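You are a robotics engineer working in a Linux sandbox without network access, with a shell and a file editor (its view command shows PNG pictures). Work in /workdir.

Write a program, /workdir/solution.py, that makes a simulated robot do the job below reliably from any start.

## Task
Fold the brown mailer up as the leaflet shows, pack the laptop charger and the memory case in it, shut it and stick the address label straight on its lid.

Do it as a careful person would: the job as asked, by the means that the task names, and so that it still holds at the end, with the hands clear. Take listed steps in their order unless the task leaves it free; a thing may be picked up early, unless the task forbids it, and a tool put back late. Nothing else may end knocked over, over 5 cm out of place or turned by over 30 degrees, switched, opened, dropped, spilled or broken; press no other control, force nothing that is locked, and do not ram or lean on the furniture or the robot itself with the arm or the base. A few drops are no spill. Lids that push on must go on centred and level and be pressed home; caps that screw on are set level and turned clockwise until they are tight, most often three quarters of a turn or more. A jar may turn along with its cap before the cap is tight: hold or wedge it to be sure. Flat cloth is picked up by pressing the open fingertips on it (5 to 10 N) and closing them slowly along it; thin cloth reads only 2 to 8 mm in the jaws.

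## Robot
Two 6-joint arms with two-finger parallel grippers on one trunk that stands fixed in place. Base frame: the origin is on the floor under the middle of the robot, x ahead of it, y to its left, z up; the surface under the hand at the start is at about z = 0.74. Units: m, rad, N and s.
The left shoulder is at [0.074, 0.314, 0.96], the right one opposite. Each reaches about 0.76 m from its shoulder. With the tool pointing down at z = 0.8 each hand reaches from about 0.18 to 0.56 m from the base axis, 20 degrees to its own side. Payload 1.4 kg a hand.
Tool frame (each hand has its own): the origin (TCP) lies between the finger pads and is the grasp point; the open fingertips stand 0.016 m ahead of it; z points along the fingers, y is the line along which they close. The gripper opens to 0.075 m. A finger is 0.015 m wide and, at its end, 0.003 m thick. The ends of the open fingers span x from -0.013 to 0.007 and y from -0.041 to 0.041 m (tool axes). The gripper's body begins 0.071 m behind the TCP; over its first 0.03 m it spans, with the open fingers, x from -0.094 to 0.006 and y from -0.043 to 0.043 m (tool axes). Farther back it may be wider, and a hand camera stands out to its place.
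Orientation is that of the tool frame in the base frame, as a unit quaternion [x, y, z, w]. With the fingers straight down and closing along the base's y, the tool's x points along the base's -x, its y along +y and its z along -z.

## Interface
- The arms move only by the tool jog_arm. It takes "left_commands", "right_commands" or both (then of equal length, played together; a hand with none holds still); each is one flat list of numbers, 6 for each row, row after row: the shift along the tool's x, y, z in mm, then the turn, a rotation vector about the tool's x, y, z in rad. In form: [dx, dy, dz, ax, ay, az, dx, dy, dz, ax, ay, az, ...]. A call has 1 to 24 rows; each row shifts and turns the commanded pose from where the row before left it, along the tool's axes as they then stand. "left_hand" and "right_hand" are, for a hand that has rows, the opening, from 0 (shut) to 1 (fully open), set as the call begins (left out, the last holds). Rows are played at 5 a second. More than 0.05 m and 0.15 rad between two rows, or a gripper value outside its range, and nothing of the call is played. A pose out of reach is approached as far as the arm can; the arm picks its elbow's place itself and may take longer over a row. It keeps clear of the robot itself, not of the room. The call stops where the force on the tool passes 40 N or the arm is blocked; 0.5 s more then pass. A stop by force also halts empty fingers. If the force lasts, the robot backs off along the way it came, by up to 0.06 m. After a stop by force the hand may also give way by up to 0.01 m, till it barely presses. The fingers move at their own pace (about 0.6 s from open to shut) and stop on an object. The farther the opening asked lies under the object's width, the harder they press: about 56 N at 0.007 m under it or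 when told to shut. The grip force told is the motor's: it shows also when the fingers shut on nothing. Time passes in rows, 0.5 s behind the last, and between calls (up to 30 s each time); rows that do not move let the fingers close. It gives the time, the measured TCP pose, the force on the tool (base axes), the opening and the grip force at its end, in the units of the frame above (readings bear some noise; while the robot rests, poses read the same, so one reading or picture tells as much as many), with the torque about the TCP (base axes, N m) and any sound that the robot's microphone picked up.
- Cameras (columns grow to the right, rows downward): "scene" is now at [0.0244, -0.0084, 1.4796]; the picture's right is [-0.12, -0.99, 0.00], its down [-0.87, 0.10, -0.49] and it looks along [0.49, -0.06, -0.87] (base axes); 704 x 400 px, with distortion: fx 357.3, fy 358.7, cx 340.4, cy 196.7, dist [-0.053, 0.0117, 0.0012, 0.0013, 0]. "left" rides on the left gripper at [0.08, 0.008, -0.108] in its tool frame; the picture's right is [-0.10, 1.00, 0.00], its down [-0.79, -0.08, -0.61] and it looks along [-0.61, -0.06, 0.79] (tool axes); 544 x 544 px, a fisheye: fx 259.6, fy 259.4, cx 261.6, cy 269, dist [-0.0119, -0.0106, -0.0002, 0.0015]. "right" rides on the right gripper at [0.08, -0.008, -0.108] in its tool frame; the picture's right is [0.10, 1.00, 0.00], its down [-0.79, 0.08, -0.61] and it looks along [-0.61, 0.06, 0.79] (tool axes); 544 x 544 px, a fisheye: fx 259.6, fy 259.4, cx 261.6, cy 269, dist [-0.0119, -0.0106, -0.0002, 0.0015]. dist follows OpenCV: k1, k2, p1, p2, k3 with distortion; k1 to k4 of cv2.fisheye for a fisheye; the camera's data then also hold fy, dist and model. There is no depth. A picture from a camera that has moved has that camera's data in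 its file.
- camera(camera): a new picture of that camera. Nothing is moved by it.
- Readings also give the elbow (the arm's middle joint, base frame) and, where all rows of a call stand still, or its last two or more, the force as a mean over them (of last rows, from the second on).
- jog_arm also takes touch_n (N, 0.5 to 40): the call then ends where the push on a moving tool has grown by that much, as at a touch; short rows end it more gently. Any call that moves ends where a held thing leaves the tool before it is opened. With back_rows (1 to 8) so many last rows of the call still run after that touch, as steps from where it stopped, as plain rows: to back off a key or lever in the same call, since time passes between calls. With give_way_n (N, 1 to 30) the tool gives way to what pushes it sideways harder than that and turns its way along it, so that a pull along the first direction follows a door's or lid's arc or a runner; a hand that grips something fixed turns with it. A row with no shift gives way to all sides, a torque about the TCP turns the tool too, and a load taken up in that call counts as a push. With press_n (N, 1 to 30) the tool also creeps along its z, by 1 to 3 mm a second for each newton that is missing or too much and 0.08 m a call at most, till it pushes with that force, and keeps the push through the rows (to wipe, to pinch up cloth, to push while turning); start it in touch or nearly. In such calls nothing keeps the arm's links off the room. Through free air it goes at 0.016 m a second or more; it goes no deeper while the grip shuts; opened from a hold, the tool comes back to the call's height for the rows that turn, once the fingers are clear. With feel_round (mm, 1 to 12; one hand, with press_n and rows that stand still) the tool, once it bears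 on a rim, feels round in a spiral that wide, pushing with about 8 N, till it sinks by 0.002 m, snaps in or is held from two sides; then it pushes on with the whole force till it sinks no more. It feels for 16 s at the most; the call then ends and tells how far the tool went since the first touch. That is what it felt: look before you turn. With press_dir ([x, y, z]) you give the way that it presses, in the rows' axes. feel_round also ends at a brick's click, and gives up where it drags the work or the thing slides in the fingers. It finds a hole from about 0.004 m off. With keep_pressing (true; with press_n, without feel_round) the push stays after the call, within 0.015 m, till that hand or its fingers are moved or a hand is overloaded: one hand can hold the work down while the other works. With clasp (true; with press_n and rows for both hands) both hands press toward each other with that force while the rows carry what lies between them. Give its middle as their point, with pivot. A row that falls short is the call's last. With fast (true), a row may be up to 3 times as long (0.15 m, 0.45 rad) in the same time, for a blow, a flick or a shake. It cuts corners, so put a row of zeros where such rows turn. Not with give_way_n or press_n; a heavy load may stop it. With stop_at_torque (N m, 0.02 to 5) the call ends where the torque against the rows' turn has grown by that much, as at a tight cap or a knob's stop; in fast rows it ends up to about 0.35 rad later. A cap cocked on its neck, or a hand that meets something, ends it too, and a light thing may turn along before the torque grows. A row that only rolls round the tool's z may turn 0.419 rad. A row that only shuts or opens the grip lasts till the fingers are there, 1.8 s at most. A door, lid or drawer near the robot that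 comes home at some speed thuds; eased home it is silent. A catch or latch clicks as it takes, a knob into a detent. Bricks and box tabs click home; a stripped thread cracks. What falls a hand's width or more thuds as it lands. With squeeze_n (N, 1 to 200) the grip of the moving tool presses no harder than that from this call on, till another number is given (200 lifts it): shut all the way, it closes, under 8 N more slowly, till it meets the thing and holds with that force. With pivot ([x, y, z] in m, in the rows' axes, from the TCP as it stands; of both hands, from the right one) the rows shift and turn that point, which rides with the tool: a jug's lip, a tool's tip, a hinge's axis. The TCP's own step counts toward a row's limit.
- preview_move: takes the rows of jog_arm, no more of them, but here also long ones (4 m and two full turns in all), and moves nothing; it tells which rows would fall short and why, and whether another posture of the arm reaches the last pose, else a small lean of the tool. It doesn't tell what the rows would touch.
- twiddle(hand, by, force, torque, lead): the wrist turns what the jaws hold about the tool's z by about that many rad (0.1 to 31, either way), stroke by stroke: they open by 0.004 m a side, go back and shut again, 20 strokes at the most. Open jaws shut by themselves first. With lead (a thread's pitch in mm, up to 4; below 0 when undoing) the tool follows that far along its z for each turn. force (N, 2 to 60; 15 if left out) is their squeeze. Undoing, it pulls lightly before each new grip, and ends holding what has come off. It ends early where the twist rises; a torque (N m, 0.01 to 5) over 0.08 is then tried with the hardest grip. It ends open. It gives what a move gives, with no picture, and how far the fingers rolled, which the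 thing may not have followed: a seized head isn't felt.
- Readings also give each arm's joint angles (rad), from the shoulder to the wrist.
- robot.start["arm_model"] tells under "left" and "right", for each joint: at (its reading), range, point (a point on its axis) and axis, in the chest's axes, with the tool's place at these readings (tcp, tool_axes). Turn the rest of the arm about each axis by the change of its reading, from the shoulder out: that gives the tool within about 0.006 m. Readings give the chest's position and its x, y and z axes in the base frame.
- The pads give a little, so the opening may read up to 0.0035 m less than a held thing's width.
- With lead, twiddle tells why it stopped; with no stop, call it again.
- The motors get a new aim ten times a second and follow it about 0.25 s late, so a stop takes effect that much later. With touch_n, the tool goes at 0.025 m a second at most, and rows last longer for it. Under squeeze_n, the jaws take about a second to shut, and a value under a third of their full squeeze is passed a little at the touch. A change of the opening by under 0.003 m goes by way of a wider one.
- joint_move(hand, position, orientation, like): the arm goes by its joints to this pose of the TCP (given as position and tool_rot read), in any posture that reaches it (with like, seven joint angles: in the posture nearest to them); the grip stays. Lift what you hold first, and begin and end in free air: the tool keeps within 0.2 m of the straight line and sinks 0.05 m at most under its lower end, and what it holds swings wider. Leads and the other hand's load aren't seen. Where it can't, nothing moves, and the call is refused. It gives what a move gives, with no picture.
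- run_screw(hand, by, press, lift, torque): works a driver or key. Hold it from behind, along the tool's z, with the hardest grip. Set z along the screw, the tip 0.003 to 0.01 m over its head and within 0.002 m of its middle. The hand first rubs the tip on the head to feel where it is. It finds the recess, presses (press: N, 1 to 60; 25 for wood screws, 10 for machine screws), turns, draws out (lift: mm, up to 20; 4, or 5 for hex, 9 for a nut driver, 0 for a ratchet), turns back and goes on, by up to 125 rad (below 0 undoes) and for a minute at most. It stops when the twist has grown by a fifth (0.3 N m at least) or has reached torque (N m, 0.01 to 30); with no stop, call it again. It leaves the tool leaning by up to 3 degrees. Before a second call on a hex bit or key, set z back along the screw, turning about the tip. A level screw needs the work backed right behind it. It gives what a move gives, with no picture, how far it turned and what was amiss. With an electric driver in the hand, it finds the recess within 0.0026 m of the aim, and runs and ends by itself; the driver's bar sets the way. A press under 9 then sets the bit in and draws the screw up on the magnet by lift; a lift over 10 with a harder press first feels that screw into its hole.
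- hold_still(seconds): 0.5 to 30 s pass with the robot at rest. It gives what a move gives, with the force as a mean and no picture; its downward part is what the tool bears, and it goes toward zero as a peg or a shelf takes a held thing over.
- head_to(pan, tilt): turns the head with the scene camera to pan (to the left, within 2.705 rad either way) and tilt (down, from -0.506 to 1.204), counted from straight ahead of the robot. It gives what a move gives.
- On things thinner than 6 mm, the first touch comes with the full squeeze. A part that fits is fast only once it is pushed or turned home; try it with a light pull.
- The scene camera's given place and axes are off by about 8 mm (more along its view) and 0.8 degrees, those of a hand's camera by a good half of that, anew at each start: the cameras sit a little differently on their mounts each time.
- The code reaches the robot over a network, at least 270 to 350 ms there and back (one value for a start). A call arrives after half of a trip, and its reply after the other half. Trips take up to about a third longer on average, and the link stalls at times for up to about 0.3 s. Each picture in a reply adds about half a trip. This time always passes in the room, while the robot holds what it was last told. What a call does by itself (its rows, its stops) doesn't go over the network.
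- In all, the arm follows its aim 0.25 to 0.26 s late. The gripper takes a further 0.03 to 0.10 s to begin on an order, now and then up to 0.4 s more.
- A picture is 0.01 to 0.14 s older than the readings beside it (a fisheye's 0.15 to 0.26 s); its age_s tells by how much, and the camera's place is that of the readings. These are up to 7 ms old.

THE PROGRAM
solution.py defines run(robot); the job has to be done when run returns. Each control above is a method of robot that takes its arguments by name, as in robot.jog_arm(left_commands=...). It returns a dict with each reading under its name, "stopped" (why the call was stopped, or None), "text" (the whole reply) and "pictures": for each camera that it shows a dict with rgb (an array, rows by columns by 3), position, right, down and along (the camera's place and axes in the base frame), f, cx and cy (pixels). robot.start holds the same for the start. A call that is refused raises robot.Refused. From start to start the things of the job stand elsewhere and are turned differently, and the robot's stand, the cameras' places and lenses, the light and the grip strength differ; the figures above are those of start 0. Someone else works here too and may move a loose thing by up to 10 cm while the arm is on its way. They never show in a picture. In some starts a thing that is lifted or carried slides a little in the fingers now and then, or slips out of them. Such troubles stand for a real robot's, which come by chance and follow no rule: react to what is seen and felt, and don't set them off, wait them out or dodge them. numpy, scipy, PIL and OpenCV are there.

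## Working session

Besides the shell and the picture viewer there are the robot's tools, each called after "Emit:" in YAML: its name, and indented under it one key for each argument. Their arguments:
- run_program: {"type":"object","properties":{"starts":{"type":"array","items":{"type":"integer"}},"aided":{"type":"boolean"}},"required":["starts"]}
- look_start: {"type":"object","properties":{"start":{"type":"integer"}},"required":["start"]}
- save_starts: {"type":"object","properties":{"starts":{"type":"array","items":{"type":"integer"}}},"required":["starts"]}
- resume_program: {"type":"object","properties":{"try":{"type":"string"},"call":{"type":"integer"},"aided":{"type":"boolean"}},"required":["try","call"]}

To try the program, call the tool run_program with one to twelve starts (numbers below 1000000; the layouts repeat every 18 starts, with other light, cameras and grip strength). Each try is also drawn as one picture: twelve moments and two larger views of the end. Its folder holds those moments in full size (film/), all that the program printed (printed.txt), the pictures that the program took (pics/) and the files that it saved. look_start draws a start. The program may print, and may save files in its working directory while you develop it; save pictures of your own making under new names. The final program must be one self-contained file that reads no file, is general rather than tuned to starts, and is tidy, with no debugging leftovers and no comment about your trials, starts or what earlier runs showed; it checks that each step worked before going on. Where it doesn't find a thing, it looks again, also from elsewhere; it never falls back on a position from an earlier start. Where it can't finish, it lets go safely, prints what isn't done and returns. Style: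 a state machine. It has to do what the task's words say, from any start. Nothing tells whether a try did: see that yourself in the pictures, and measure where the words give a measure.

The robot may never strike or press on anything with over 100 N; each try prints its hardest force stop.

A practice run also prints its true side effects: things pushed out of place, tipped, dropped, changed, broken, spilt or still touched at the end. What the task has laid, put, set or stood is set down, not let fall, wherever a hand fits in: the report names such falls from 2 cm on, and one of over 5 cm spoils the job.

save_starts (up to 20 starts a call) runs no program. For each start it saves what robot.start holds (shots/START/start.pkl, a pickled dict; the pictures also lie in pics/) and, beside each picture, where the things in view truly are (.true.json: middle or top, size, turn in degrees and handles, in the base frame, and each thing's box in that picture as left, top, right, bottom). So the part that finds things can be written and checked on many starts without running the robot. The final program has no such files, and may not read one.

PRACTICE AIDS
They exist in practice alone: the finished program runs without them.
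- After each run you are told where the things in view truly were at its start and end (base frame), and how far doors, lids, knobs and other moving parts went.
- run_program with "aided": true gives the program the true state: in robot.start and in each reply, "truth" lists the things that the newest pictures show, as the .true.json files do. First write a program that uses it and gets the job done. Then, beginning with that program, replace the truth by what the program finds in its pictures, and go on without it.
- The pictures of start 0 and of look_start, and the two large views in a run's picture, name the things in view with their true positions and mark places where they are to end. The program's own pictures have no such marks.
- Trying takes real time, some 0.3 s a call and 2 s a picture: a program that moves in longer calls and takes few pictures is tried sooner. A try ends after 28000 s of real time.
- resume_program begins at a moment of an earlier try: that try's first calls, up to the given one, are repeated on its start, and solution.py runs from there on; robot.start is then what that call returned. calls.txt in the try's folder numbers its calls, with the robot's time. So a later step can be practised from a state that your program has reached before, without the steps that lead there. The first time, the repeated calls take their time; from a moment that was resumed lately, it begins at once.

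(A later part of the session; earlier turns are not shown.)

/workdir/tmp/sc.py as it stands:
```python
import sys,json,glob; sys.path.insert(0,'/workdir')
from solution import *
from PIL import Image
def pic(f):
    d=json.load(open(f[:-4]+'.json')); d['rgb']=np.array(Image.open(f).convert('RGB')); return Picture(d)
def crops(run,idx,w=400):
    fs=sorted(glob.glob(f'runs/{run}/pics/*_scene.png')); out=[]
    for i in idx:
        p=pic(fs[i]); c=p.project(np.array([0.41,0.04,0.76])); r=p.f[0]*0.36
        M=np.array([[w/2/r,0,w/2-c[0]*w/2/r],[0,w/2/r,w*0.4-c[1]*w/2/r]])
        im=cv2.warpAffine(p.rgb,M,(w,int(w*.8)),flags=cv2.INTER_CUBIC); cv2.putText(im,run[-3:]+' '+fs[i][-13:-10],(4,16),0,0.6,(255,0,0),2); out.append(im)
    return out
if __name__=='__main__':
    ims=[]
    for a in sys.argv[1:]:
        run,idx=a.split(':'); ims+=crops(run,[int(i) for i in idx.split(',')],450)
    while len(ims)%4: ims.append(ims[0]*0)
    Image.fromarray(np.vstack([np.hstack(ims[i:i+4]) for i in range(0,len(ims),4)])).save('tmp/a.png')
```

View /workdir/tmp/a.png

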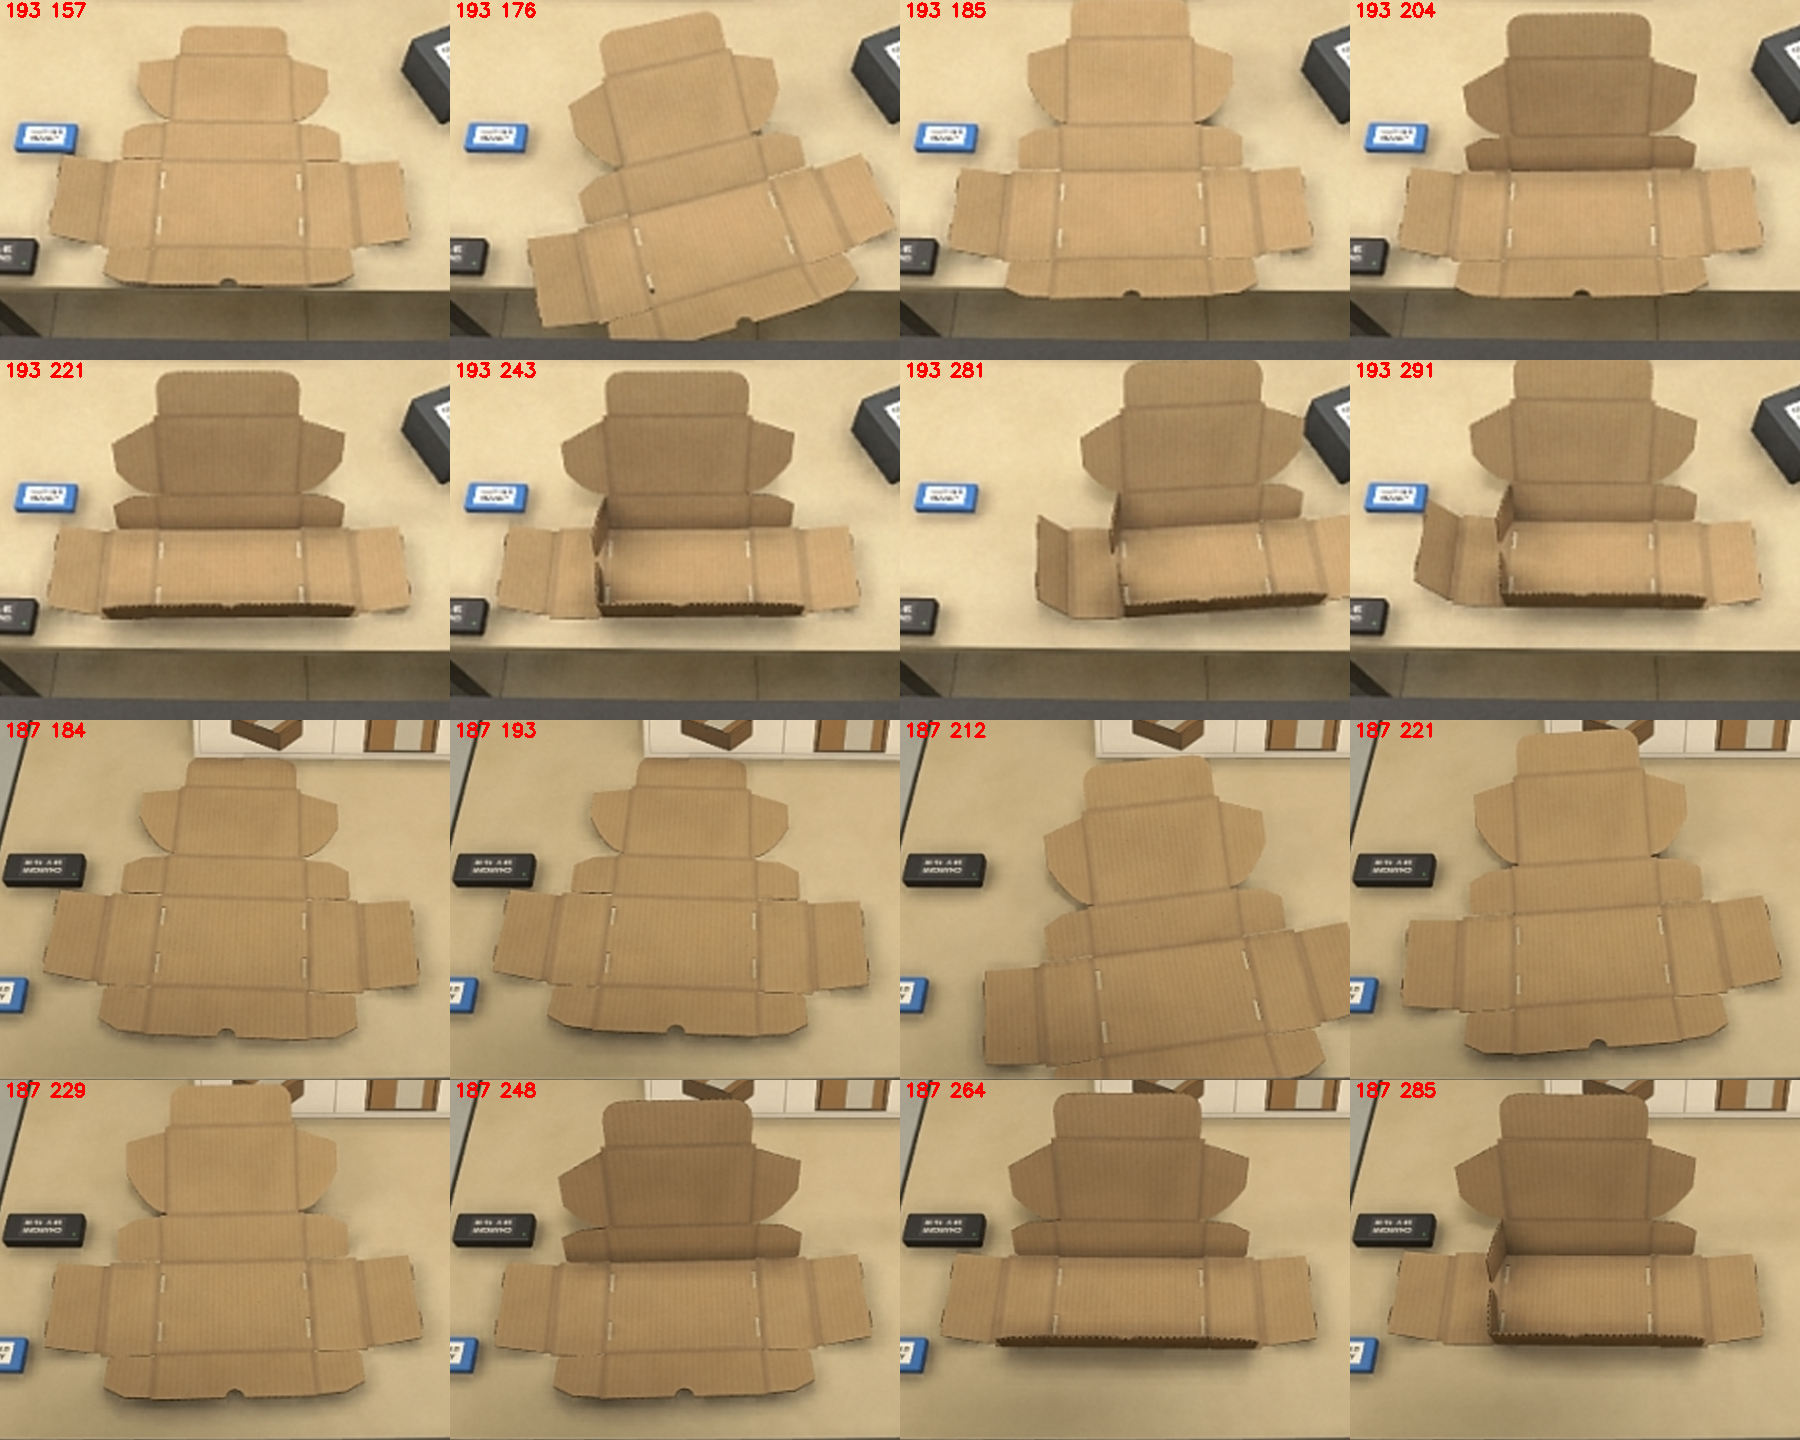

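```bash
cd /workdir; python3 tmp/sc.py 077_start193:23,24,25,26,27,28,29,30 077_start187:26,27,28,29,30,31,32,33; sed -n '209,246p' runs/077_start193/calls.txt | cut -c1-90 | tr '\n' ';'; echo; sed -n '255,292p' runs/077_start187/calls.txt | cut -c1-90 | tr '\n' ';'; ls runs/077_start187/film; for s in 40 41; do sed -n '/MARK back_wall1/,/MARK front_wall1/p' runs/076_start$s/out.txt | cut -c1-150; done
```

```text
209 535.8 s camera;210 540.4 s jog_arm;211 543.4 s jog_arm;212 545.7 s jog_arm;213 547.2 s jog_arm;214 551.4 s jog_arm;215 552.6 s jog_arm;216 554.7 s jog_arm;217 556.2 s jog_arm;218 557.3 s jog_arm;219 558.5 s jog_arm;220 559.6 s jog_arm;221 560.6 s jog_arm;222 561.9 s jog_arm;223 563.7 s jog_arm;224 564.9 s jog_arm;225 566.2 s jog_arm;226 567.4 s jog_arm;227 568.5 s jog_arm;228 570.1 s jog_arm;229 572.0 s jog_arm;230 574.9 s jog_arm;231 577.4 s jog_arm;232 579.8 s jog_arm;233 582.3 s jog_arm;234 584.7 s jog_arm;235 587.2 s jog_arm;236 589.4 s jog_arm;237 591.7 s jog_arm;238 593.9 s jog_arm;239 595.2 s jog_arm;240 596.3 s jog_arm;241 597.5 s jog_arm;242 599.7 s jog_arm;243 601.8 s jog_arm;244 605.5 s jog_arm;245 605.8 s camera;246 614.0 s jog_arm;
255 639.3 s jog_arm;256 640.8 s jog_arm;257 642.3 s jog_arm;258 643.5 s jog_arm;259 644.4 s jog_arm;260 645.4 s jog_arm;261 646.6 s jog_arm;262 647.8 s jog_arm;263 649.0 s jog_arm;264 650.2 s jog_arm;265 651.4 s jog_arm;266 652.9 s jog_arm;267 654.4 s jog_arm;268 655.8 s jog_arm;269 658.6 s jog_arm;270 659.6 s jog_arm;271 660.8 s jog_arm;272 663.0 s jog_arm;273 665.0 s jog_arm;274 668.6 s jog_arm;275 668.9 s camera;276 677.4 s jog_arm;277 680.4 s jog_arm;278 681.9 s jog_arm;279 684.9 s jog_arm;280 685.9 s jog_arm;281 686.9 s jog_arm;282 688.1 s jog_arm;283 690.5 s jog_arm;284 693.5 s jog_arm;285 693.8 s camera;286 697.2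 s jog_arm;287 700.2 s jog_arm;288 702.4 s jog_arm;289 704.0 s jog_arm;290 707.8 s jog_arm;291 709.2 s jog_arm;292 711.2 s jog_arm;00_0s.png
01_62s.png
02_156s.png
03_260s.png
04_403s.png
05_504s.png
06_731s.png
07_929s.png
08_1070s.png
09_1183s.png
10_1321s.png
11_1415s.png
MARK back_wall1 141 t 302.4 04:11:49
resync right [-4.   0.4 -2.1]
#146 hold r(43,-41,-1)F(1,1,24)w0 F=22 li=14 lw=24 ri=13 |350,23,-93
#147 beside l(163,195,8)F(-1,-3,2)w0 F=22 li=14 lw=24 ri=13 |350,23,-93
#148 under l(84,203,25)F(2,3,-2)w0 B=6 F=22 L=3 li=14 lw=50 ri=13 |352,21,-95
#149 lift l(79,113,103)F(-0,-4,0)w0 B=66 F=22 L=8 li=14 lw=29 ri=13 |352,20,-95
#150 slide l(77,85,66)F(4,6,2)w0 B=80 F=22 li=14 lw=28 ri=13 |352,20,-95
#151 over l(81,25,45)F(12,2,13)w0 r(45,-41,-1)F(-0,0,23)w0 B=138 F=22 L=-16 lbe=-5 li=14 lw=28 ri=13 |352,20,-95
#152 dwelt l(80,24,43)F(10,2,13)w0 B=140 F=22 L=-19 lbe=-11 li=14 lw=28 ri=13 |352,19,-96
#153 eased l(76,102,58)F(0,-5,3)w0 B=65 F=22 L=-6 li=14 lw=27 ri=13 |352,19,-96
#156 back done l(229,-39,172)F(-0,1,0)w0 B=67 F=22 L=-7 li=14 lw=27 ri=13 |352,19,-96
resync right [ 1.2 -2.4 -2. ]
#158 look q0.96 |351,21,-96 err-2,-1,0.5 F=23 B=66 L=-8 lw=31 li=20/14 ri=10/13
MARK back_wall2 158 t 365.9 04:13:27
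#161 dragged l(128,-2,2)F(1,4,9)w0 r(134,-10,3)F(-1,-4,7)w0 B=67 F=22 L=-7 li=14 lw=27 ri=13 |355,16,-93
#162 dragged l(128,-2,2)F(-1,2,9)w0 r(134,-9,3)F(-1,-5,9)w0 B=67 F=22 L=-7 li=14 lw=27 ri=13 |355,16,-93
#163 dragged l(129,-2,2)F(-2,4,8)w0 r(134,-9,3)F(1,-7,10)w0 B=67 F=22 L=-7 li=14 lw=27 ri=13 |355,16,-93
#166 look q0.96 |355,18,-93 err-2,-0,0.3 F=22 B=65 L=-5 lw=29 li=17/14 ri=13/13
#171 hold r(38,-37,-1)F(0,-1,25)w0 B=67 F=22 L=-7 li=14 lw=27 ri=13 |356,16,-93
#172 beside l(164,196,10)F(-0,-3,2)w0 B=67 F=22 L=-7 li=14 lw=27 ri=13 |356,16,-93
#173 under l(71,196,32)F(2,-0,-1)w0 B=67 F=22 L=-7 li=14 lw=27 ri=13 |356,16,-93
#174 lift l(75,107,107)F(-2,-8,2)w0 B=74 F=22 L=-7 li=14 lw=27 ri=13 |356,16,-93
#175 slide l(67,71,58)F(1,2,0)w0 B=89 F=22 L=-8 li=14 lw=27 ri=13 |356,16,-93
#176 over l(69,34,36)F(-0,6,5)w0 r(39,-37,-1)F(-0,-1,26)w0 B=135 F=22 L=-16 li=14 lw=27 ri=13 |356,16,-93
#177 dwelt l(69,34,35)F(1,6,6)w0 B=135 F=22 L=-16 li=14 lw=27 ri=13 |356,16,-93
#178 eased l(72,97,48)F(-2,-10,3)w0 B=80 F=22 L=-7 li=14 lw=27 ri=13 |356,16,-93
#181 back done l(230,-38,171)F(1,1,1)w0 B=80 F=22 L=-7 li=14 lw=27 ri=13 |356,16,-93
resync left [-3.4 -0.8 -0.1]
#183 look q0.96 |355,18,-93 err-2,-1,0.3 F=23 B=77 L=-6 lw=29 li=17/14 ri=16/13
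MARK back_wall3 183 t 450.3 04:15:24
MARK front_wall1 183 t 450.3 04:15:24
MARK back_wall1 163 t 341.4 04:10:57
#168 hold r(40,-39,-3)F(1,-0,25)w0 F=18 li=16 lw=26 ri=16 |368,20,-90
#169 beside l(167,194,6)F(-0,-3,3)w0 F=18 li=16 lw=26 ri=16 |368,20,-90
#170 under l(88,201,21)F(3,5,-4)w0 B=6 F=18 L=2 li=16 lw=50 ri=16 |370,19,-91
#171 lift l(81,112,102)F(-2,-6,1)w0 B=65 F=18 L=8 li=16 lw=28 ri=16 |370,18,-92
#172 slide l(80,83,63)F(4,5,2)w0 B=79 F=18 li=16 lw=27 ri=16 |370,18,-92
#173 over l(81,22,43)F(11,3,15)w0 r(41,-38,-3)F(0,-1,25)w0 B=137 F=18 L=-20 lbe=-4 li=16 lw=27 ri=16 |370,18,-92
#174 dwelt l(81,20,41)F(11,2,13)w0 B=140 F=18 L=-23 lbe=-11 li=16 lw=27 ri=16 |370,17,-92
#175 eased l(79,102,53)F(1,-6,4)w0 B=61 F=18 L=-9 li=16 lw=27 ri=16 |370,17,-92
#178 back done l(232,-40,170)F(-0,1,1)w0 B=65 F=18 L=-10 li=16 lw=26 ri=16 |370,17,-92
#180 look q0.97 |370,17,-92 err-0,0,0.3 F=17 B=66 L=-10 lw=30 li=14/16 ri=11/16
MARK back_wall2 180 t 402.8 04:12:41
#185 hold r(39,-40,-3)F(-0,-1,24)w0 B=65 F=18 L=-10 li=16 lw=26 ri=16 |370,17,-92
#186 beside l(166,193,6)F(0,-3,2)w0 B=65 F=18 L=-10 li=16 lw=26 ri=16 |371,17,-92
#187 under l(76,195,30)F(0,1,0)w0 B=65 F=18 L=-10 li=16 lw=26 ri=16 |371,17,-92
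#188 lift l(77,106,105)F(-1,-3,1)w0 B=75 F=18 L=-10 li=16 lw=26 ri=16 |371,17,-92
#189 slide l(69,68,57)F(1,5,-1)w0 B=89 F=18 L=-10 li=16 lw=26 ri=16 |371,17,-92
#190 over l(69,30,35)F(1,5,6)w0 r(40,-39,-3)F(-1,-1,26)w0 B=135 F=18 L=-19 li=16 lw=26 ri=16 |371,17,-92
#191 dwelt l(69,29,35)F(1,5,6)w0 B=135 F=18 L=-19 lbe=-2 li=16 lw=26 rbe=-2 ri=16 |370,17,-91
#192 eased l(74,96,46)F(-2,-7,2)w0 B=79 F=18 L=-10 li=16 lw=26 ri=16 |370,17,-91
#195 back done l(232,-39,170)F(0,0,-0)w0 B=79 F=18 L=-10 li=16 lw=26 ri=16 |371,17,-91
#197 look q0.97 |370,17,-92 err-0,-1,-0.7 F=18 B=78 L=-9 lw=30/26 li=15/16 ri=15/16
MARK back_wall3 197 t 465.8 04:14:17
MARK front_wall1 197 t 465.8 04:14:17
```

View /workdir/tmp/a.png

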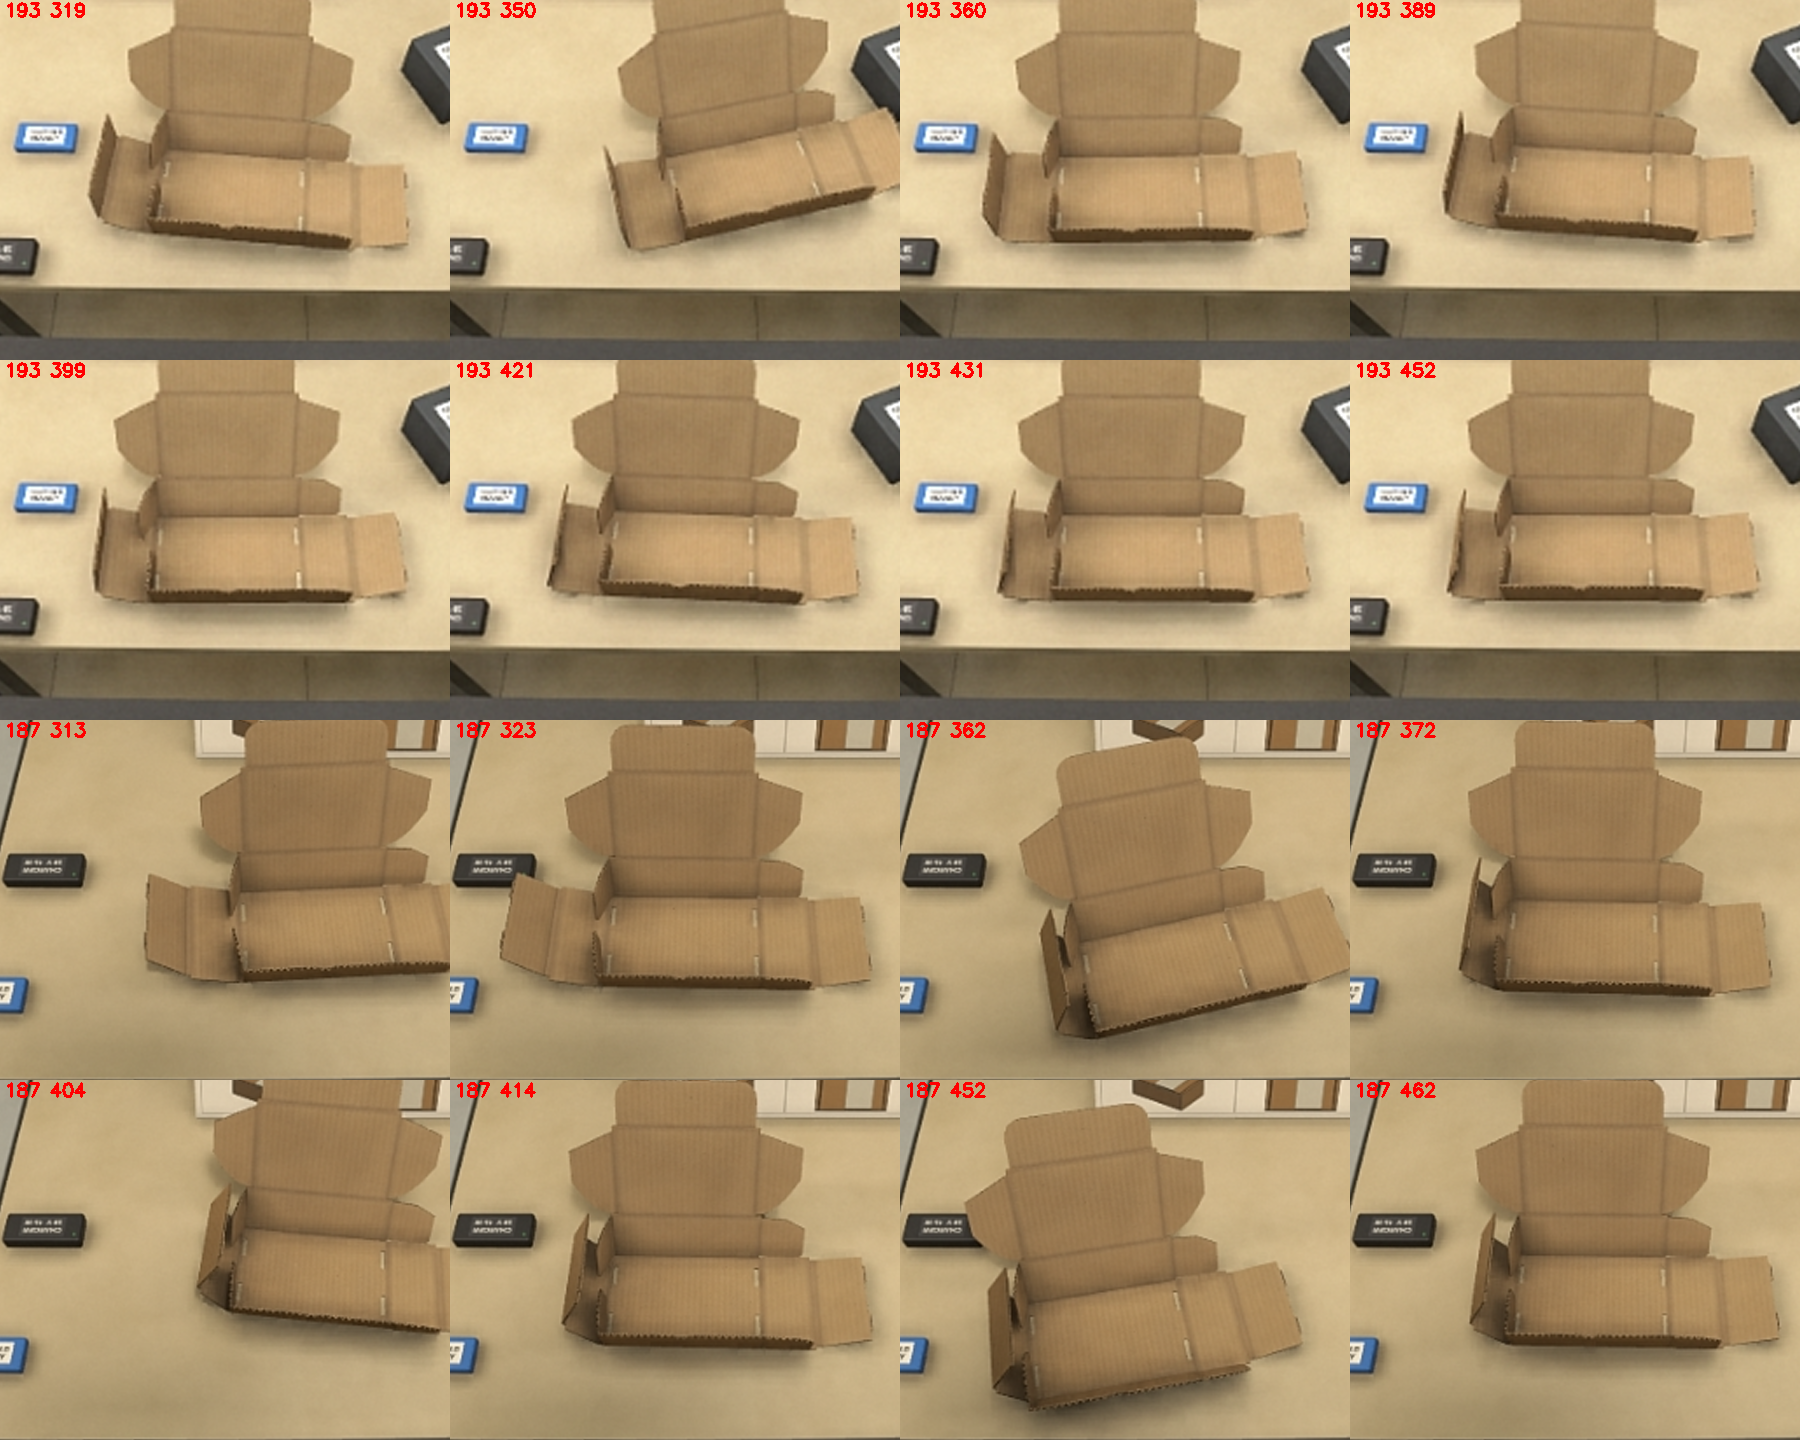

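```bash
cd /workdir; ls; wc -l dev/*.py solution.py; ls runs | tail -15
```

```text
__pycache__
build.sh
dev
final.py
pics
runs
shots
sim
solution.py
start0
tmp
    86 dev/ab.py
     2 dev/all.py
   148 dev/arm.py
   164 dev/base.py
   132 dev/blank.py
    93 dev/dbg.py
    56 dev/exp1.py
    33 dev/exp2.py
    32 dev/exp3.py
    17 dev/exp4.py
    11 dev/exp5.py
     9 dev/exp6.py
    12 dev/exp7.py
     7 dev/exp8.py
   235 dev/fold.py
   312 dev/job.py
   145 dev/label.py
   195 dev/lid.py
   124 dev/look.py
   159 dev/pack.py
    83 dev/place.py
   140 dev/rig.py
   203 dev/shape.py
    93 dev/things.py
    32 dev/truth.py
    10 dev/x.py
  2057 solution.py
  4590 total
076_start46
076_start47
076_start50
077_start180
077_start181
077_start184
077_start185
077_start187
077_start189
077_start191
077_start192
077_start193
077_start195
077_start196
077_start197
```

```bash
cd /workdir; cat dev/place.py
```

```text
# ---------------------------------------------------------------- getting ready
def park(rig, hands=HANDS):
    """Takes the hands up and out of the scene camera's view."""
    def way(arm):
        clear = frame([np.clip(0.25 - arm.goal[0, 3], 0, 0.04), 0, np.clip(0.9 - arm.goal[2, 3], 0, 0.06)])
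        return [clear @ arm.goal, frame([0.28, arm.side * 0.42, 1.0], DOWN)]

    for _ in range(3):
        if not hands:
            return
        stopped = rig.move({h: way(rig.arms[h]) for h in hands})
        astray = [h for h in hands if stopped or np.linalg.norm((rig.arms[h].command - rig.arms[h].reading)[:3, 3]) > 0.02]
        for h in hands:
            rig.arms[h].hangs_free()
        hands = astray


def drag(rig, goal, y=35):
    """Slides the flat blank to the goal with a fingertip on each side wall."""
    start, axes, spot = rig.box, facing(0, 5, 0), np.array([132, y, 0])

    def poses(box, z, push=None):
        rig.box = box
        return {h: rig.at(h, spot + [0, 0, z], axes, push=push) for h in HANDS}

    def pulling(s, pull):
        here, ahead = poses(blend(start, goal, s), 3), poses(blend(start, goal, s + 0.01), 3)
        return {h: rig.arms[h].pushing(here[h], pull * unit(ahead[h][:3, 3] - here[h][:3, 3]) + [0, 0, -10]) for h in HANDS}

    def go(steps, **options):
        rig.move({h: [step[h] for step in steps] for h in HANDS}, **options)

    go([poses(start, 120), poses(start, 30)], grip=dict.fromkeys(HANDS, 0))
    go([poses(start, z) for z in (20, 13, 8, 4, 0, -4)] + [poses(start, 3, (0, 0, -10))], speed=0.06)
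    go([pulling(s, 4.5) for s in np.linspace(0, 1, 5)], speed=0.08, rest=1)
    aims, ends = {h: arm.goal for h, arm in rig.arms.items()}, poses(goal, 3)
    for _ in range(2):
        show(rig, 'dragged', *HANDS)
        lags = {h: (ends[h] - arm.true_pose())[:3, 3] * [1, 1, 0] for h, arm in rig.arms.items()}
        aims = {h: frame(np.clip(1.3 * lags[h], -0.02, 0.02)) @ aims[h] for h in HANDS}
        go([aims], speed=0.06, rest=1)
    show(rig, 'dragged', *HANDS)
    here = {h: arm.true_pose() for h, arm in rig.arms.items()}
    go([here, {h: frame([0, 0, 0.03]) @ here[h] for h in HANDS}, poses(goal, 120)], speed=0.15)


# From the blank's middle, for the left hand: the tool's x and y and its height, then its yaw, pitch and roll.
SHOWINGS = [((0.02, 0.08, 0.87), 0, 0, 0), ((-0.02, 0.02, 0.81), 45, 0, 0), ((0.02, 0.0, 0.81), 0, -20, 0),
            ((0.04, 0.04, 0.82), -90, -20, 0), ((0.06, 0.03, 0.82), -120, 0, 0), ((-0.02, 0.12, 0.81), -30, 20, 0),
            ((-0.02, 0.12, 0.81), -30, 0, -25)]


def calibrate_hands(rig):
    """Learns where the tools truly are from the hand cameras' views of the flat blank. Tells whether there were enough."""
    shots = []
    for hand, arm in rig.arms.items():
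        s = arm.side
        for (x, y, z), yaw, pitch, roll in SHOWINGS:
            pose = frame([rig.box[0, 3] + x, rig.box[1, 3] + s * y, z], rz(s * yaw) @ ry(pitch) @ rx(-s * roll) @ DOWN)
            with suppress(Trouble):
                rig.move({hand: [pose]}, rest=1)
                shots.append((arm, arm.q, rig.picture(hand)))
        rig.move({hand: [frame([0.33, s * 0.28, 0.92], DOWN)]}, grip={hand: 0})
    return learn_from(rig, shots, 2) < np.inf and learn_from(rig, shots, 4) < 3


def learn_from(rig, shots, fewest):
    """Betters the arms' models by the shots in which the blank is made out. Gives the usual misfit: endless if they are too few."""
    fits = [(arm, q, *fit_blank(picture, inv(rig.box) @ arm.camera_pose(q))) for arm, q, picture in shots]
    views = [fit[:4] for fit in fits if fit[4] > 0.45]
    if min(sum(view[0] is arm for view in views) for arm in rig.arms.values()) < fewest:
        return np.inf
    rig.box, misfit = calibrate(rig.arms, rig.box, views)
    say('cal', rig.box[:3, 3] * 1000, misfit)
    return np.median(misfit)


def ready(rig, hands=HANDS):
    rig.move({h: [stand_by(rig, h)] for h in hands})
    for h in hands:
        rig.arms[h].hangs_free()
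```

```bash
cd /workdir; cat dev/fold.py
```

```text
# ---------------------------------------------------------------- folding
# Places are in mm in the box frame, written for the right hand (Rig.at mirrors them for the left).
OTHER = {"left": "right", "right": "left"}
TOP = 1000 * CARD


def cs(deg):
    return np.cos(np.radians(deg)), np.sin(np.radians(deg))


def stand_by(rig, hand):
    return rig.at(hand, (230, -40, 170), facing(-30, 10))


def bear_down(rig, hand, force, pull=0):
    """Presses down with that force from where the hand touches, and then pulls towards the mailer's front."""
    arm = rig.arms[hand]
    pushes = [(0, 0, -force), (0, -pull, -force)][:1 + (pull > 0)]
    rig.move({hand: [arm.pushing(arm.true_pose(), rig.box[:3, :3] @ push) for push in pushes]}, speed=0.15)


def hold(rig, hand, spot, axes, force=22, over=100, pull=0):
    """Pins the mailer to the table with the shut fingertips."""
    x, y = spot
    rig.move({hand: [rig.at(hand, (x, y, over), axes)]}, grip={hand: 0})
    rig.move({hand: [rig.at(hand, (x, y, z), axes) for z in (22, 12, 5, -2)]}, speed=0.15)
    bear_down(rig, hand, force, pull)
    show(rig, 'hold', hand)


def let_go(rig, hand, lift=100):
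    """Takes the load off without shifting what the hand rests on, and lifts the hand."""
    here = rig.arms[hand].true_pose()
    rig.move({hand: [here, frame([0, 0, lift / 1000]) @ here]}, speed=0.15)


def nick(rig, hand, edge, camera, outward, length, force=26, lean=0):
    """Starts a crease: one fingertip pins the blank, the other pad takes the panel's edge, and the hand rolls.

    outward: the bearing from the crease to the edge, length: how far from the edge the blank is pinned.
    """
    arm, way = rig.arms[hand], np.append(cs(outward), 0)
    finger, wide = np.sign(facing(camera)[:, 1] @ way), length + 9

    def pose(span, roll, force=force, z=0):
        axes = rz(outward) @ ry(-roll) @ facing(camera - outward, 0, lean)
        return rig.at(hand, np.append(edge, TOP + z) - length * way, axes, -finger * span / 2, (0, 0, -force))

    rig.move({hand: [pose(wide, -2, 0, z) for z in (90, 18, 9, 5, 2, 0, -2)]}, grip={hand: wide / 1000})
    rig.move({hand: [pose(wide, -0.5)]}, speed=0.12)
    show(rig, f'down {rig.tip(hand, finger * wide / 2)}', hand)
    rig.move({hand: [pose(length, -1)]}, grip={hand: 0}, rest=4, squeeze_n=15)
    show(rig, f"felt {arm.squeeze} {rig.tip(hand, finger * 500 * arm.width)}", hand, pic=True)
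    if 1000 * arm.width > length - 12:
        rig.play({hand: [arm.solve(pose(length - 2, roll), arm.aimed)[0] for roll in (10, 26, 41)]}, {}, dict(fast=True))
        show(rig, f"roll {arm.squeeze}", hand, pic=True)
        rig.move({hand: [pose(length, roll) for roll in (30, 18)]}, grip={hand: wide / 1000}, squeeze_n=200)
    here = arm.true_pose()
    rig.move({hand: [here] + [frame([0, 0, z]) @ here for z in (0.004, 0.012, 0.1)]}, grip={hand: 0.075}, squeeze_n=200)
    show(rig, 'nicked', hand)


def on_wall(side, x, angle, r, off):
    """The place r along the front (-1) or back (1) wall when it is raised by the angle, and off its outer face."""
    c, s = cs(angle)
    return np.array([x, side * (61.5 + r * c + off * s), 1.4 + r * s - off * c])


def wall_push(side, angle):
    c, s = cs(angle)
    return np.interp(angle, (10, 110, 144), (0, 5, 10)) * np.array([0, -side * s, c])


def raise_back(rig, hand):
    """Slides the fingers under the lid by its lifted wing, raises lid and back wall together and bends the wall far over."""
    holder = OTHER[hand]

    def pose(tip, lean, yaw, roll, push=None):
        return rig.at(hand, tip, rz(yaw) @ facing(-90, lean) @ rz(roll), push=push)

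    def behind(x, angle, r, *turns):
        return pose(on_wall(1, x, angle, r, 6), *turns, push=wall_push(1, angle) * min(1, 55 / r) ** 2)

    rig.move({hand: [rig.at(hand, (190, 100, 110), facing(-60, 30)), pose((185, 180, 50), 58, -28, 0)]}, grip={hand: 0})
    hold(rig, holder, (40, -36), facing(0, 0, 28), 26)
    rig.move({hand: [pose((165, 192, 5), 58, -28, 0)]}, speed=0.1)
    show(rig, 'beside', hand, pic=True)
    rig.move({hand: [pose((116, 198, 5), 58, -28, 0), behind(96, 7, 136, 60, -26, 4), behind(80, 10, 136, 60, -26, 6),
                     behind(72, 15, 134, 60, -24, 10)]}, speed=0.06)
    show(rig, 'under', hand, pic=True)
    rig.move({hand: [behind(72, 28, 128, 64, -18, 22), behind(74, 50, 120, 70, -4, 35), behind(76, 70, 112, 70, 8, 25)]}, speed=0.1)
    show(rig, 'lift', hand, pic=True)
    rig.move({hand: [behind(74, 78, 90, 68, 12, 20), behind(70, 85, 58, 65, 12, 12)]}, speed=0.1)
    show(rig, 'slide', hand, pic=True)
    rig.move({hand: [behind(70, 100, 52, 60, 8, 0), behind(70, 118, 52, 55, 0, -8), behind(70, 144, 52, 52, -5, -15)]}, speed=0.1)
    show(rig, 'over', hand, holder, pic=True)
    rig.wait(20)
    show(rig, 'dwelt', hand)
    rig.move({hand: [pose(on_wall(1, 72, a, 54, 8), *turns) for a, *turns in ((115, 55, 0, -8), (90, 62, 10, 10), (62, 66, 10, 22))]}, speed=0.15)
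    show(rig, 'eased', hand)
    rig.move({hand: [pose((185, 115, 70), 58, -5, 5), rig.at(hand, (230, 40, 130), facing(-60, 25)), stand_by(rig, hand)]}, speed=0.15)
    let_go(rig, holder, 120)
    rig.move({holder: [stand_by(rig, holder)]})
    show(rig, 'back done', hand, pic=True)


def raise_front(rig, hand, start):
    """The pad of the outer finger takes the wall's edge up by friction, then bends the wall far over."""
    holder = OTHER[hand]
    axes = facing(0, 30, 4)

    def ahead(z, y=-134):
        return rig.at(hand, (76, y, z), axes, 37.5)

    def pad(angle, push=None, width=75):
        tip = on_wall(-1, 76, angle, 63, 1.4) - [0, 0, 12] if angle <= 90 else on_wall(-1, 76, angle, 53, 1.4)
        return rig.at(hand, np.maximum(tip, [0, -200, 4]), axes, width / 2, push)

    def lifting(angle):
        return pad(angle, (0, np.interp(angle, (15, 50, 90), (7.5, 6, 3)), np.interp(angle, (15, 50, 90), (2, 2, 0))))

    low = max(4, 63 * cs(start)[1] - 12)
    rig.move({hand: [ahead(100, -110), ahead(70)]}, grip={hand: 0.075})
    hold(rig, holder, (8, 15), facing(-90, 18, 20), 21, 120, 4.5)
    rig.move({hand: [ahead(low + 16), ahead(low)]}, speed=0.1)
    rig.move({hand: [pad(start), pad(start, (0, 7.5, 0))]}, speed=0.05, rest=1)
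    show(rig, f'before {rig.tip(hand, 37.5)}', hand, pic=True)
    rig.move({hand: [lifting(a) for a in np.linspace(start, 90, 7)]}, speed=0.05)
    show(rig, f'upright {rig.tip(hand, 37.5)}', hand, pic=True)
    rig.move({hand: [pad(100, wall_push(-1, 100), 54)]}, grip={hand: 0.054}, speed=0.08)
    rig.move({hand: [pad(a, wall_push(-1, a), 54) for a in (110, 120, 132, 144)]}, speed=0.08)
    show(rig, 'over', hand, holder, pic=True)
    rig.wait(25)
    show(rig, 'dwelt', hand, pic=True)
    rig.move({hand: [pad(a, width=54) for a in (120, 100, 85, 70)] + [rig.at(hand, (85, -95, 100), axes, 27), stand_by(rig, hand)]}, speed=0.15)
    let_go(rig, holder, 130)
    show(rig, 'front done', hand, pic=True)


def hold_middle(rig, hand):
    hold(rig, hand, (15, 5), facing(-90, 18, 18), 22, 120)


def turn_ears(rig, hand):
    """Sweeps the back ear and then the front ear far in, so that they spring back to stand across the box."""
    def behind(side, angle, axes, force=0.0, off=5, r=45):
        (c, s), (cw, sw) = cs(angle), cs(84)
        inward = np.array([0, -side * sw, cw])
        along, across = c * np.array([1, 0, 0]) + s * inward, c * inward - s * np.array([1, 0, 0])
        return rig.at(hand, on_wall(side, 95, 84, 20, 0) + r * along - off * across, axes, push=force * across)

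    back = [(0, -90, 38, 0), (30, -90, 45, 10), (60, -90, 50, 22), (90, -95, 45, 30), (120, -105, 32, 33), (138, -115, 24, 33), (155, -115, 22, 33)]
    rig.move({hand: [rig.at(hand, (190, 70, 120), facing(-80, 30)), rig.at(hand, (162, 92, 70), facing(-90, 38)),
                     behind(1, 0, facing(-90, 38), off=22)]}, grip={hand: 0})
    show(rig, 'behind', hand, pic=True)
    rig.move({hand: [behind(1, a, facing(*turns), a / 70) for a, *turns in back]}, speed=0.1, rest=5)
    show(rig, 'back ear', hand, pic=True)
    rig.move({hand: [behind(1, a, facing(-110, 28, 30)) for a in (135, 115, 90, 65)] + [rig.at(hand, (140, 0, 85), facing(-120, 20, 15))]}, speed=0.15)
    front = [(0, -150, 10, 8), (30, -145, 12, 10), (60, -130, 15, 10), (90, -115, 18, 6), (120, -100, 16, 2), (138, -90, 12, 0), (150, -90, 12, 0)]
    rig.move({hand: [rig.at(hand, (150, -90, 85), facing(-150, 10, 5)), behind(-1, 0, facing(-150, 10, 5), off=24)]})
    show(rig, 'ahead', hand, pic=True)
    rig.move({hand: [behind(-1, a, facing(*turns), a / 70) for a, *turns in front]}, speed=0.1, rest=5)
    show(rig, 'front ear', hand, pic=True)
    rig.move({hand: [behind(-1, a, facing(-90, 15, 8), r=42) for a in (135, 115, 90, 65)] + [rig.at(hand, (150, -20, 100), facing(-90, 12, 8))]}, speed=0.15)
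    show(rig, 'ears done', hand)


def straighten_walls(rig, hand):
    """Turning the ears leaves both walls leaning out; a push sets them up again."""
    def behind(tip, lean, yaw, roll, push=None):
        return rig.at(hand, tip, rz(yaw) @ facing(-90, lean) @ rz(roll), push=push)

    def ahead(tip, push=None):
        return rig.at(hand, tip, facing(-150, 10, 5), push=push)

    clear = ahead(on_wall(-1, 76, 55, 56, 16))
    rig.move({hand: [ahead((110, -90, 100)), ahead((80, -114, 80)), clear]}, grip={hand: 0})
    rig.move({hand: [ahead(on_wall(-1, 76, 92, 45, 6), (0, 2, 0))]}, speed=0.08, rest=3)
    show(rig, 'front up', hand, pic=True)
    rig.move({hand: [ahead((76, -90, 48)), ahead((90, -90, 100))]})
    way = [rig.at(hand, (190, 100, 110), facing(-60, 30)), behind((160, 130, 60), 58, -5, 5), behind(on_wall(1, 75, 60, 50, 12), 62, 8, 15)]
    rig.move({hand: [rig.at(hand, (190, 0, 120), facing(-90, 20))] + way})
    rig.move({hand: [behind(on_wall(1, 75, 92, 50, 6), 62, 8, 10, (0, -2, 0))]}, speed=0.08, rest=3)
    show(rig, 'back up', hand, pic=True)
    rig.move({hand: way[::-1]})
    show(rig, 'straight', hand)


# The inner fingertip's x and z, the opening, the hand's lean outward and backward, and its push.
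ROLL = [(92, 110, 60, 45, 24, (-1, 0)), (76, 104, 60, 48, 24, (-0.7, -0.5)), (63, 94, 60, 45, 24, (-0.7, -1)),
        (53, 80, 60, 36, 25, (-1, -1.5)), (50, 66, 57, 26, 27, (-1, -2)), (51, 50, 52, 20, 30, (-1, -3)),
        (55, 37, 47, 14, 34, (-1, -3)), (63, 28, 38, 8, 38, (-1, -3)), (73, 24, 28, 4, 41, (-1, -2)),
        (82, 23, 19, 0, 44, (-1, -1))]


def roll_side(rig, hand, curled):
    """Lifts the side strip, rolls it over the ears between the fingers and locks its tabs."""
    def inner(x, z, lean, width=0, push=(0, 0), back=22):
        return rig.at(hand, (x, 24, z), facing(-90, lean, back), width / 2, (push[0], 0, push[1]))

    if curled:
        rig.move({hand: [inner(150, 140, 40, 60), inner(135, 92, 45, 60)]}, grip={hand: 0.06})
    else:
        rig.move({hand: [inner(225, 100, 15), inner(245, 35, 30), inner(240, 4, 35)]}, grip={hand: 0})
        rig.move({hand: [inner(218, 4, 35, push=(-1.5, 0))]}, speed=0.08)
        show(rig, 'under', hand)
        arc = [(98 + r * c, r * s, (-s, c)) for (c, s), r in zip(map(cs, (15, 30, 45, 60, 75)), (116, 114, 113, 113, 112))]
        rig.move({hand: [inner(x, z, 35, push=push) for x, z, push in arc[:3]]}, speed=0.1)
        show(rig, 'arc', hand)
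        for (x, z, push), width, lean in zip(arc[3:], (30, 60), (38, 42)):
            rig.move({hand: [inner(x, z, lean, width, push)]}, grip={hand: width / 1000})
    for x, z, width, lean, back, push in ROLL[2 * curled:]:
        rig.move({hand: [inner(x, z, lean, width, push, back)]}, grip={hand: width / 1000}, speed=0.1)
    rig.move({hand: [inner(90, 22, 0, 10, back=45)]}, grip={hand: 0.009}, speed=0.06, rest=2)
    show(rig, f'shut {rig.tip(hand, 0, PALM)}', hand)
    press_home(rig, hand)
    rig.move({hand: [rig.arms[hand].true_pose()]})
    rig.move({hand: [inner(95, 22, 0, back=46)]}, grip={hand: 0.034}, rest=1)
    rig.move({hand: [inner(95, 85, 0, back=28), rig.at(hand, (110, -10, 120), facing(-90, 10, 15))]})
    show(rig, 'side done', hand)


def press_home(rig, hand):
    """With the rolled wall between the fingers, the edge of the palm pushes its top down until the tabs click."""
    arm, force = rig.arms[hand], 10
    x, y, _ = rig.tip(hand, point=PALM)
    for _ in range(10):
        pose = rig.at(hand, (x, y, 72), facing(-90, 0, 45), push=(-0.1 * force, 0, -force), point=PALM)
        stopped = rig.move({hand: [pose]}, speed=0.05, rest=6)
        show(rig, f'press {force:.0f} {rig.tip(hand, 0, PALM)} {arm.width*1000:.1f} {arm.squeeze}', hand)
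        if rig.heard("click") or arm.squeeze < 1 and rig.tip(hand, point=PALM)[2] < 66:
            return
        force += -2 if stopped else np.clip(0.6 * (37 - np.linalg.norm(arm.force)), 1, 6)
```

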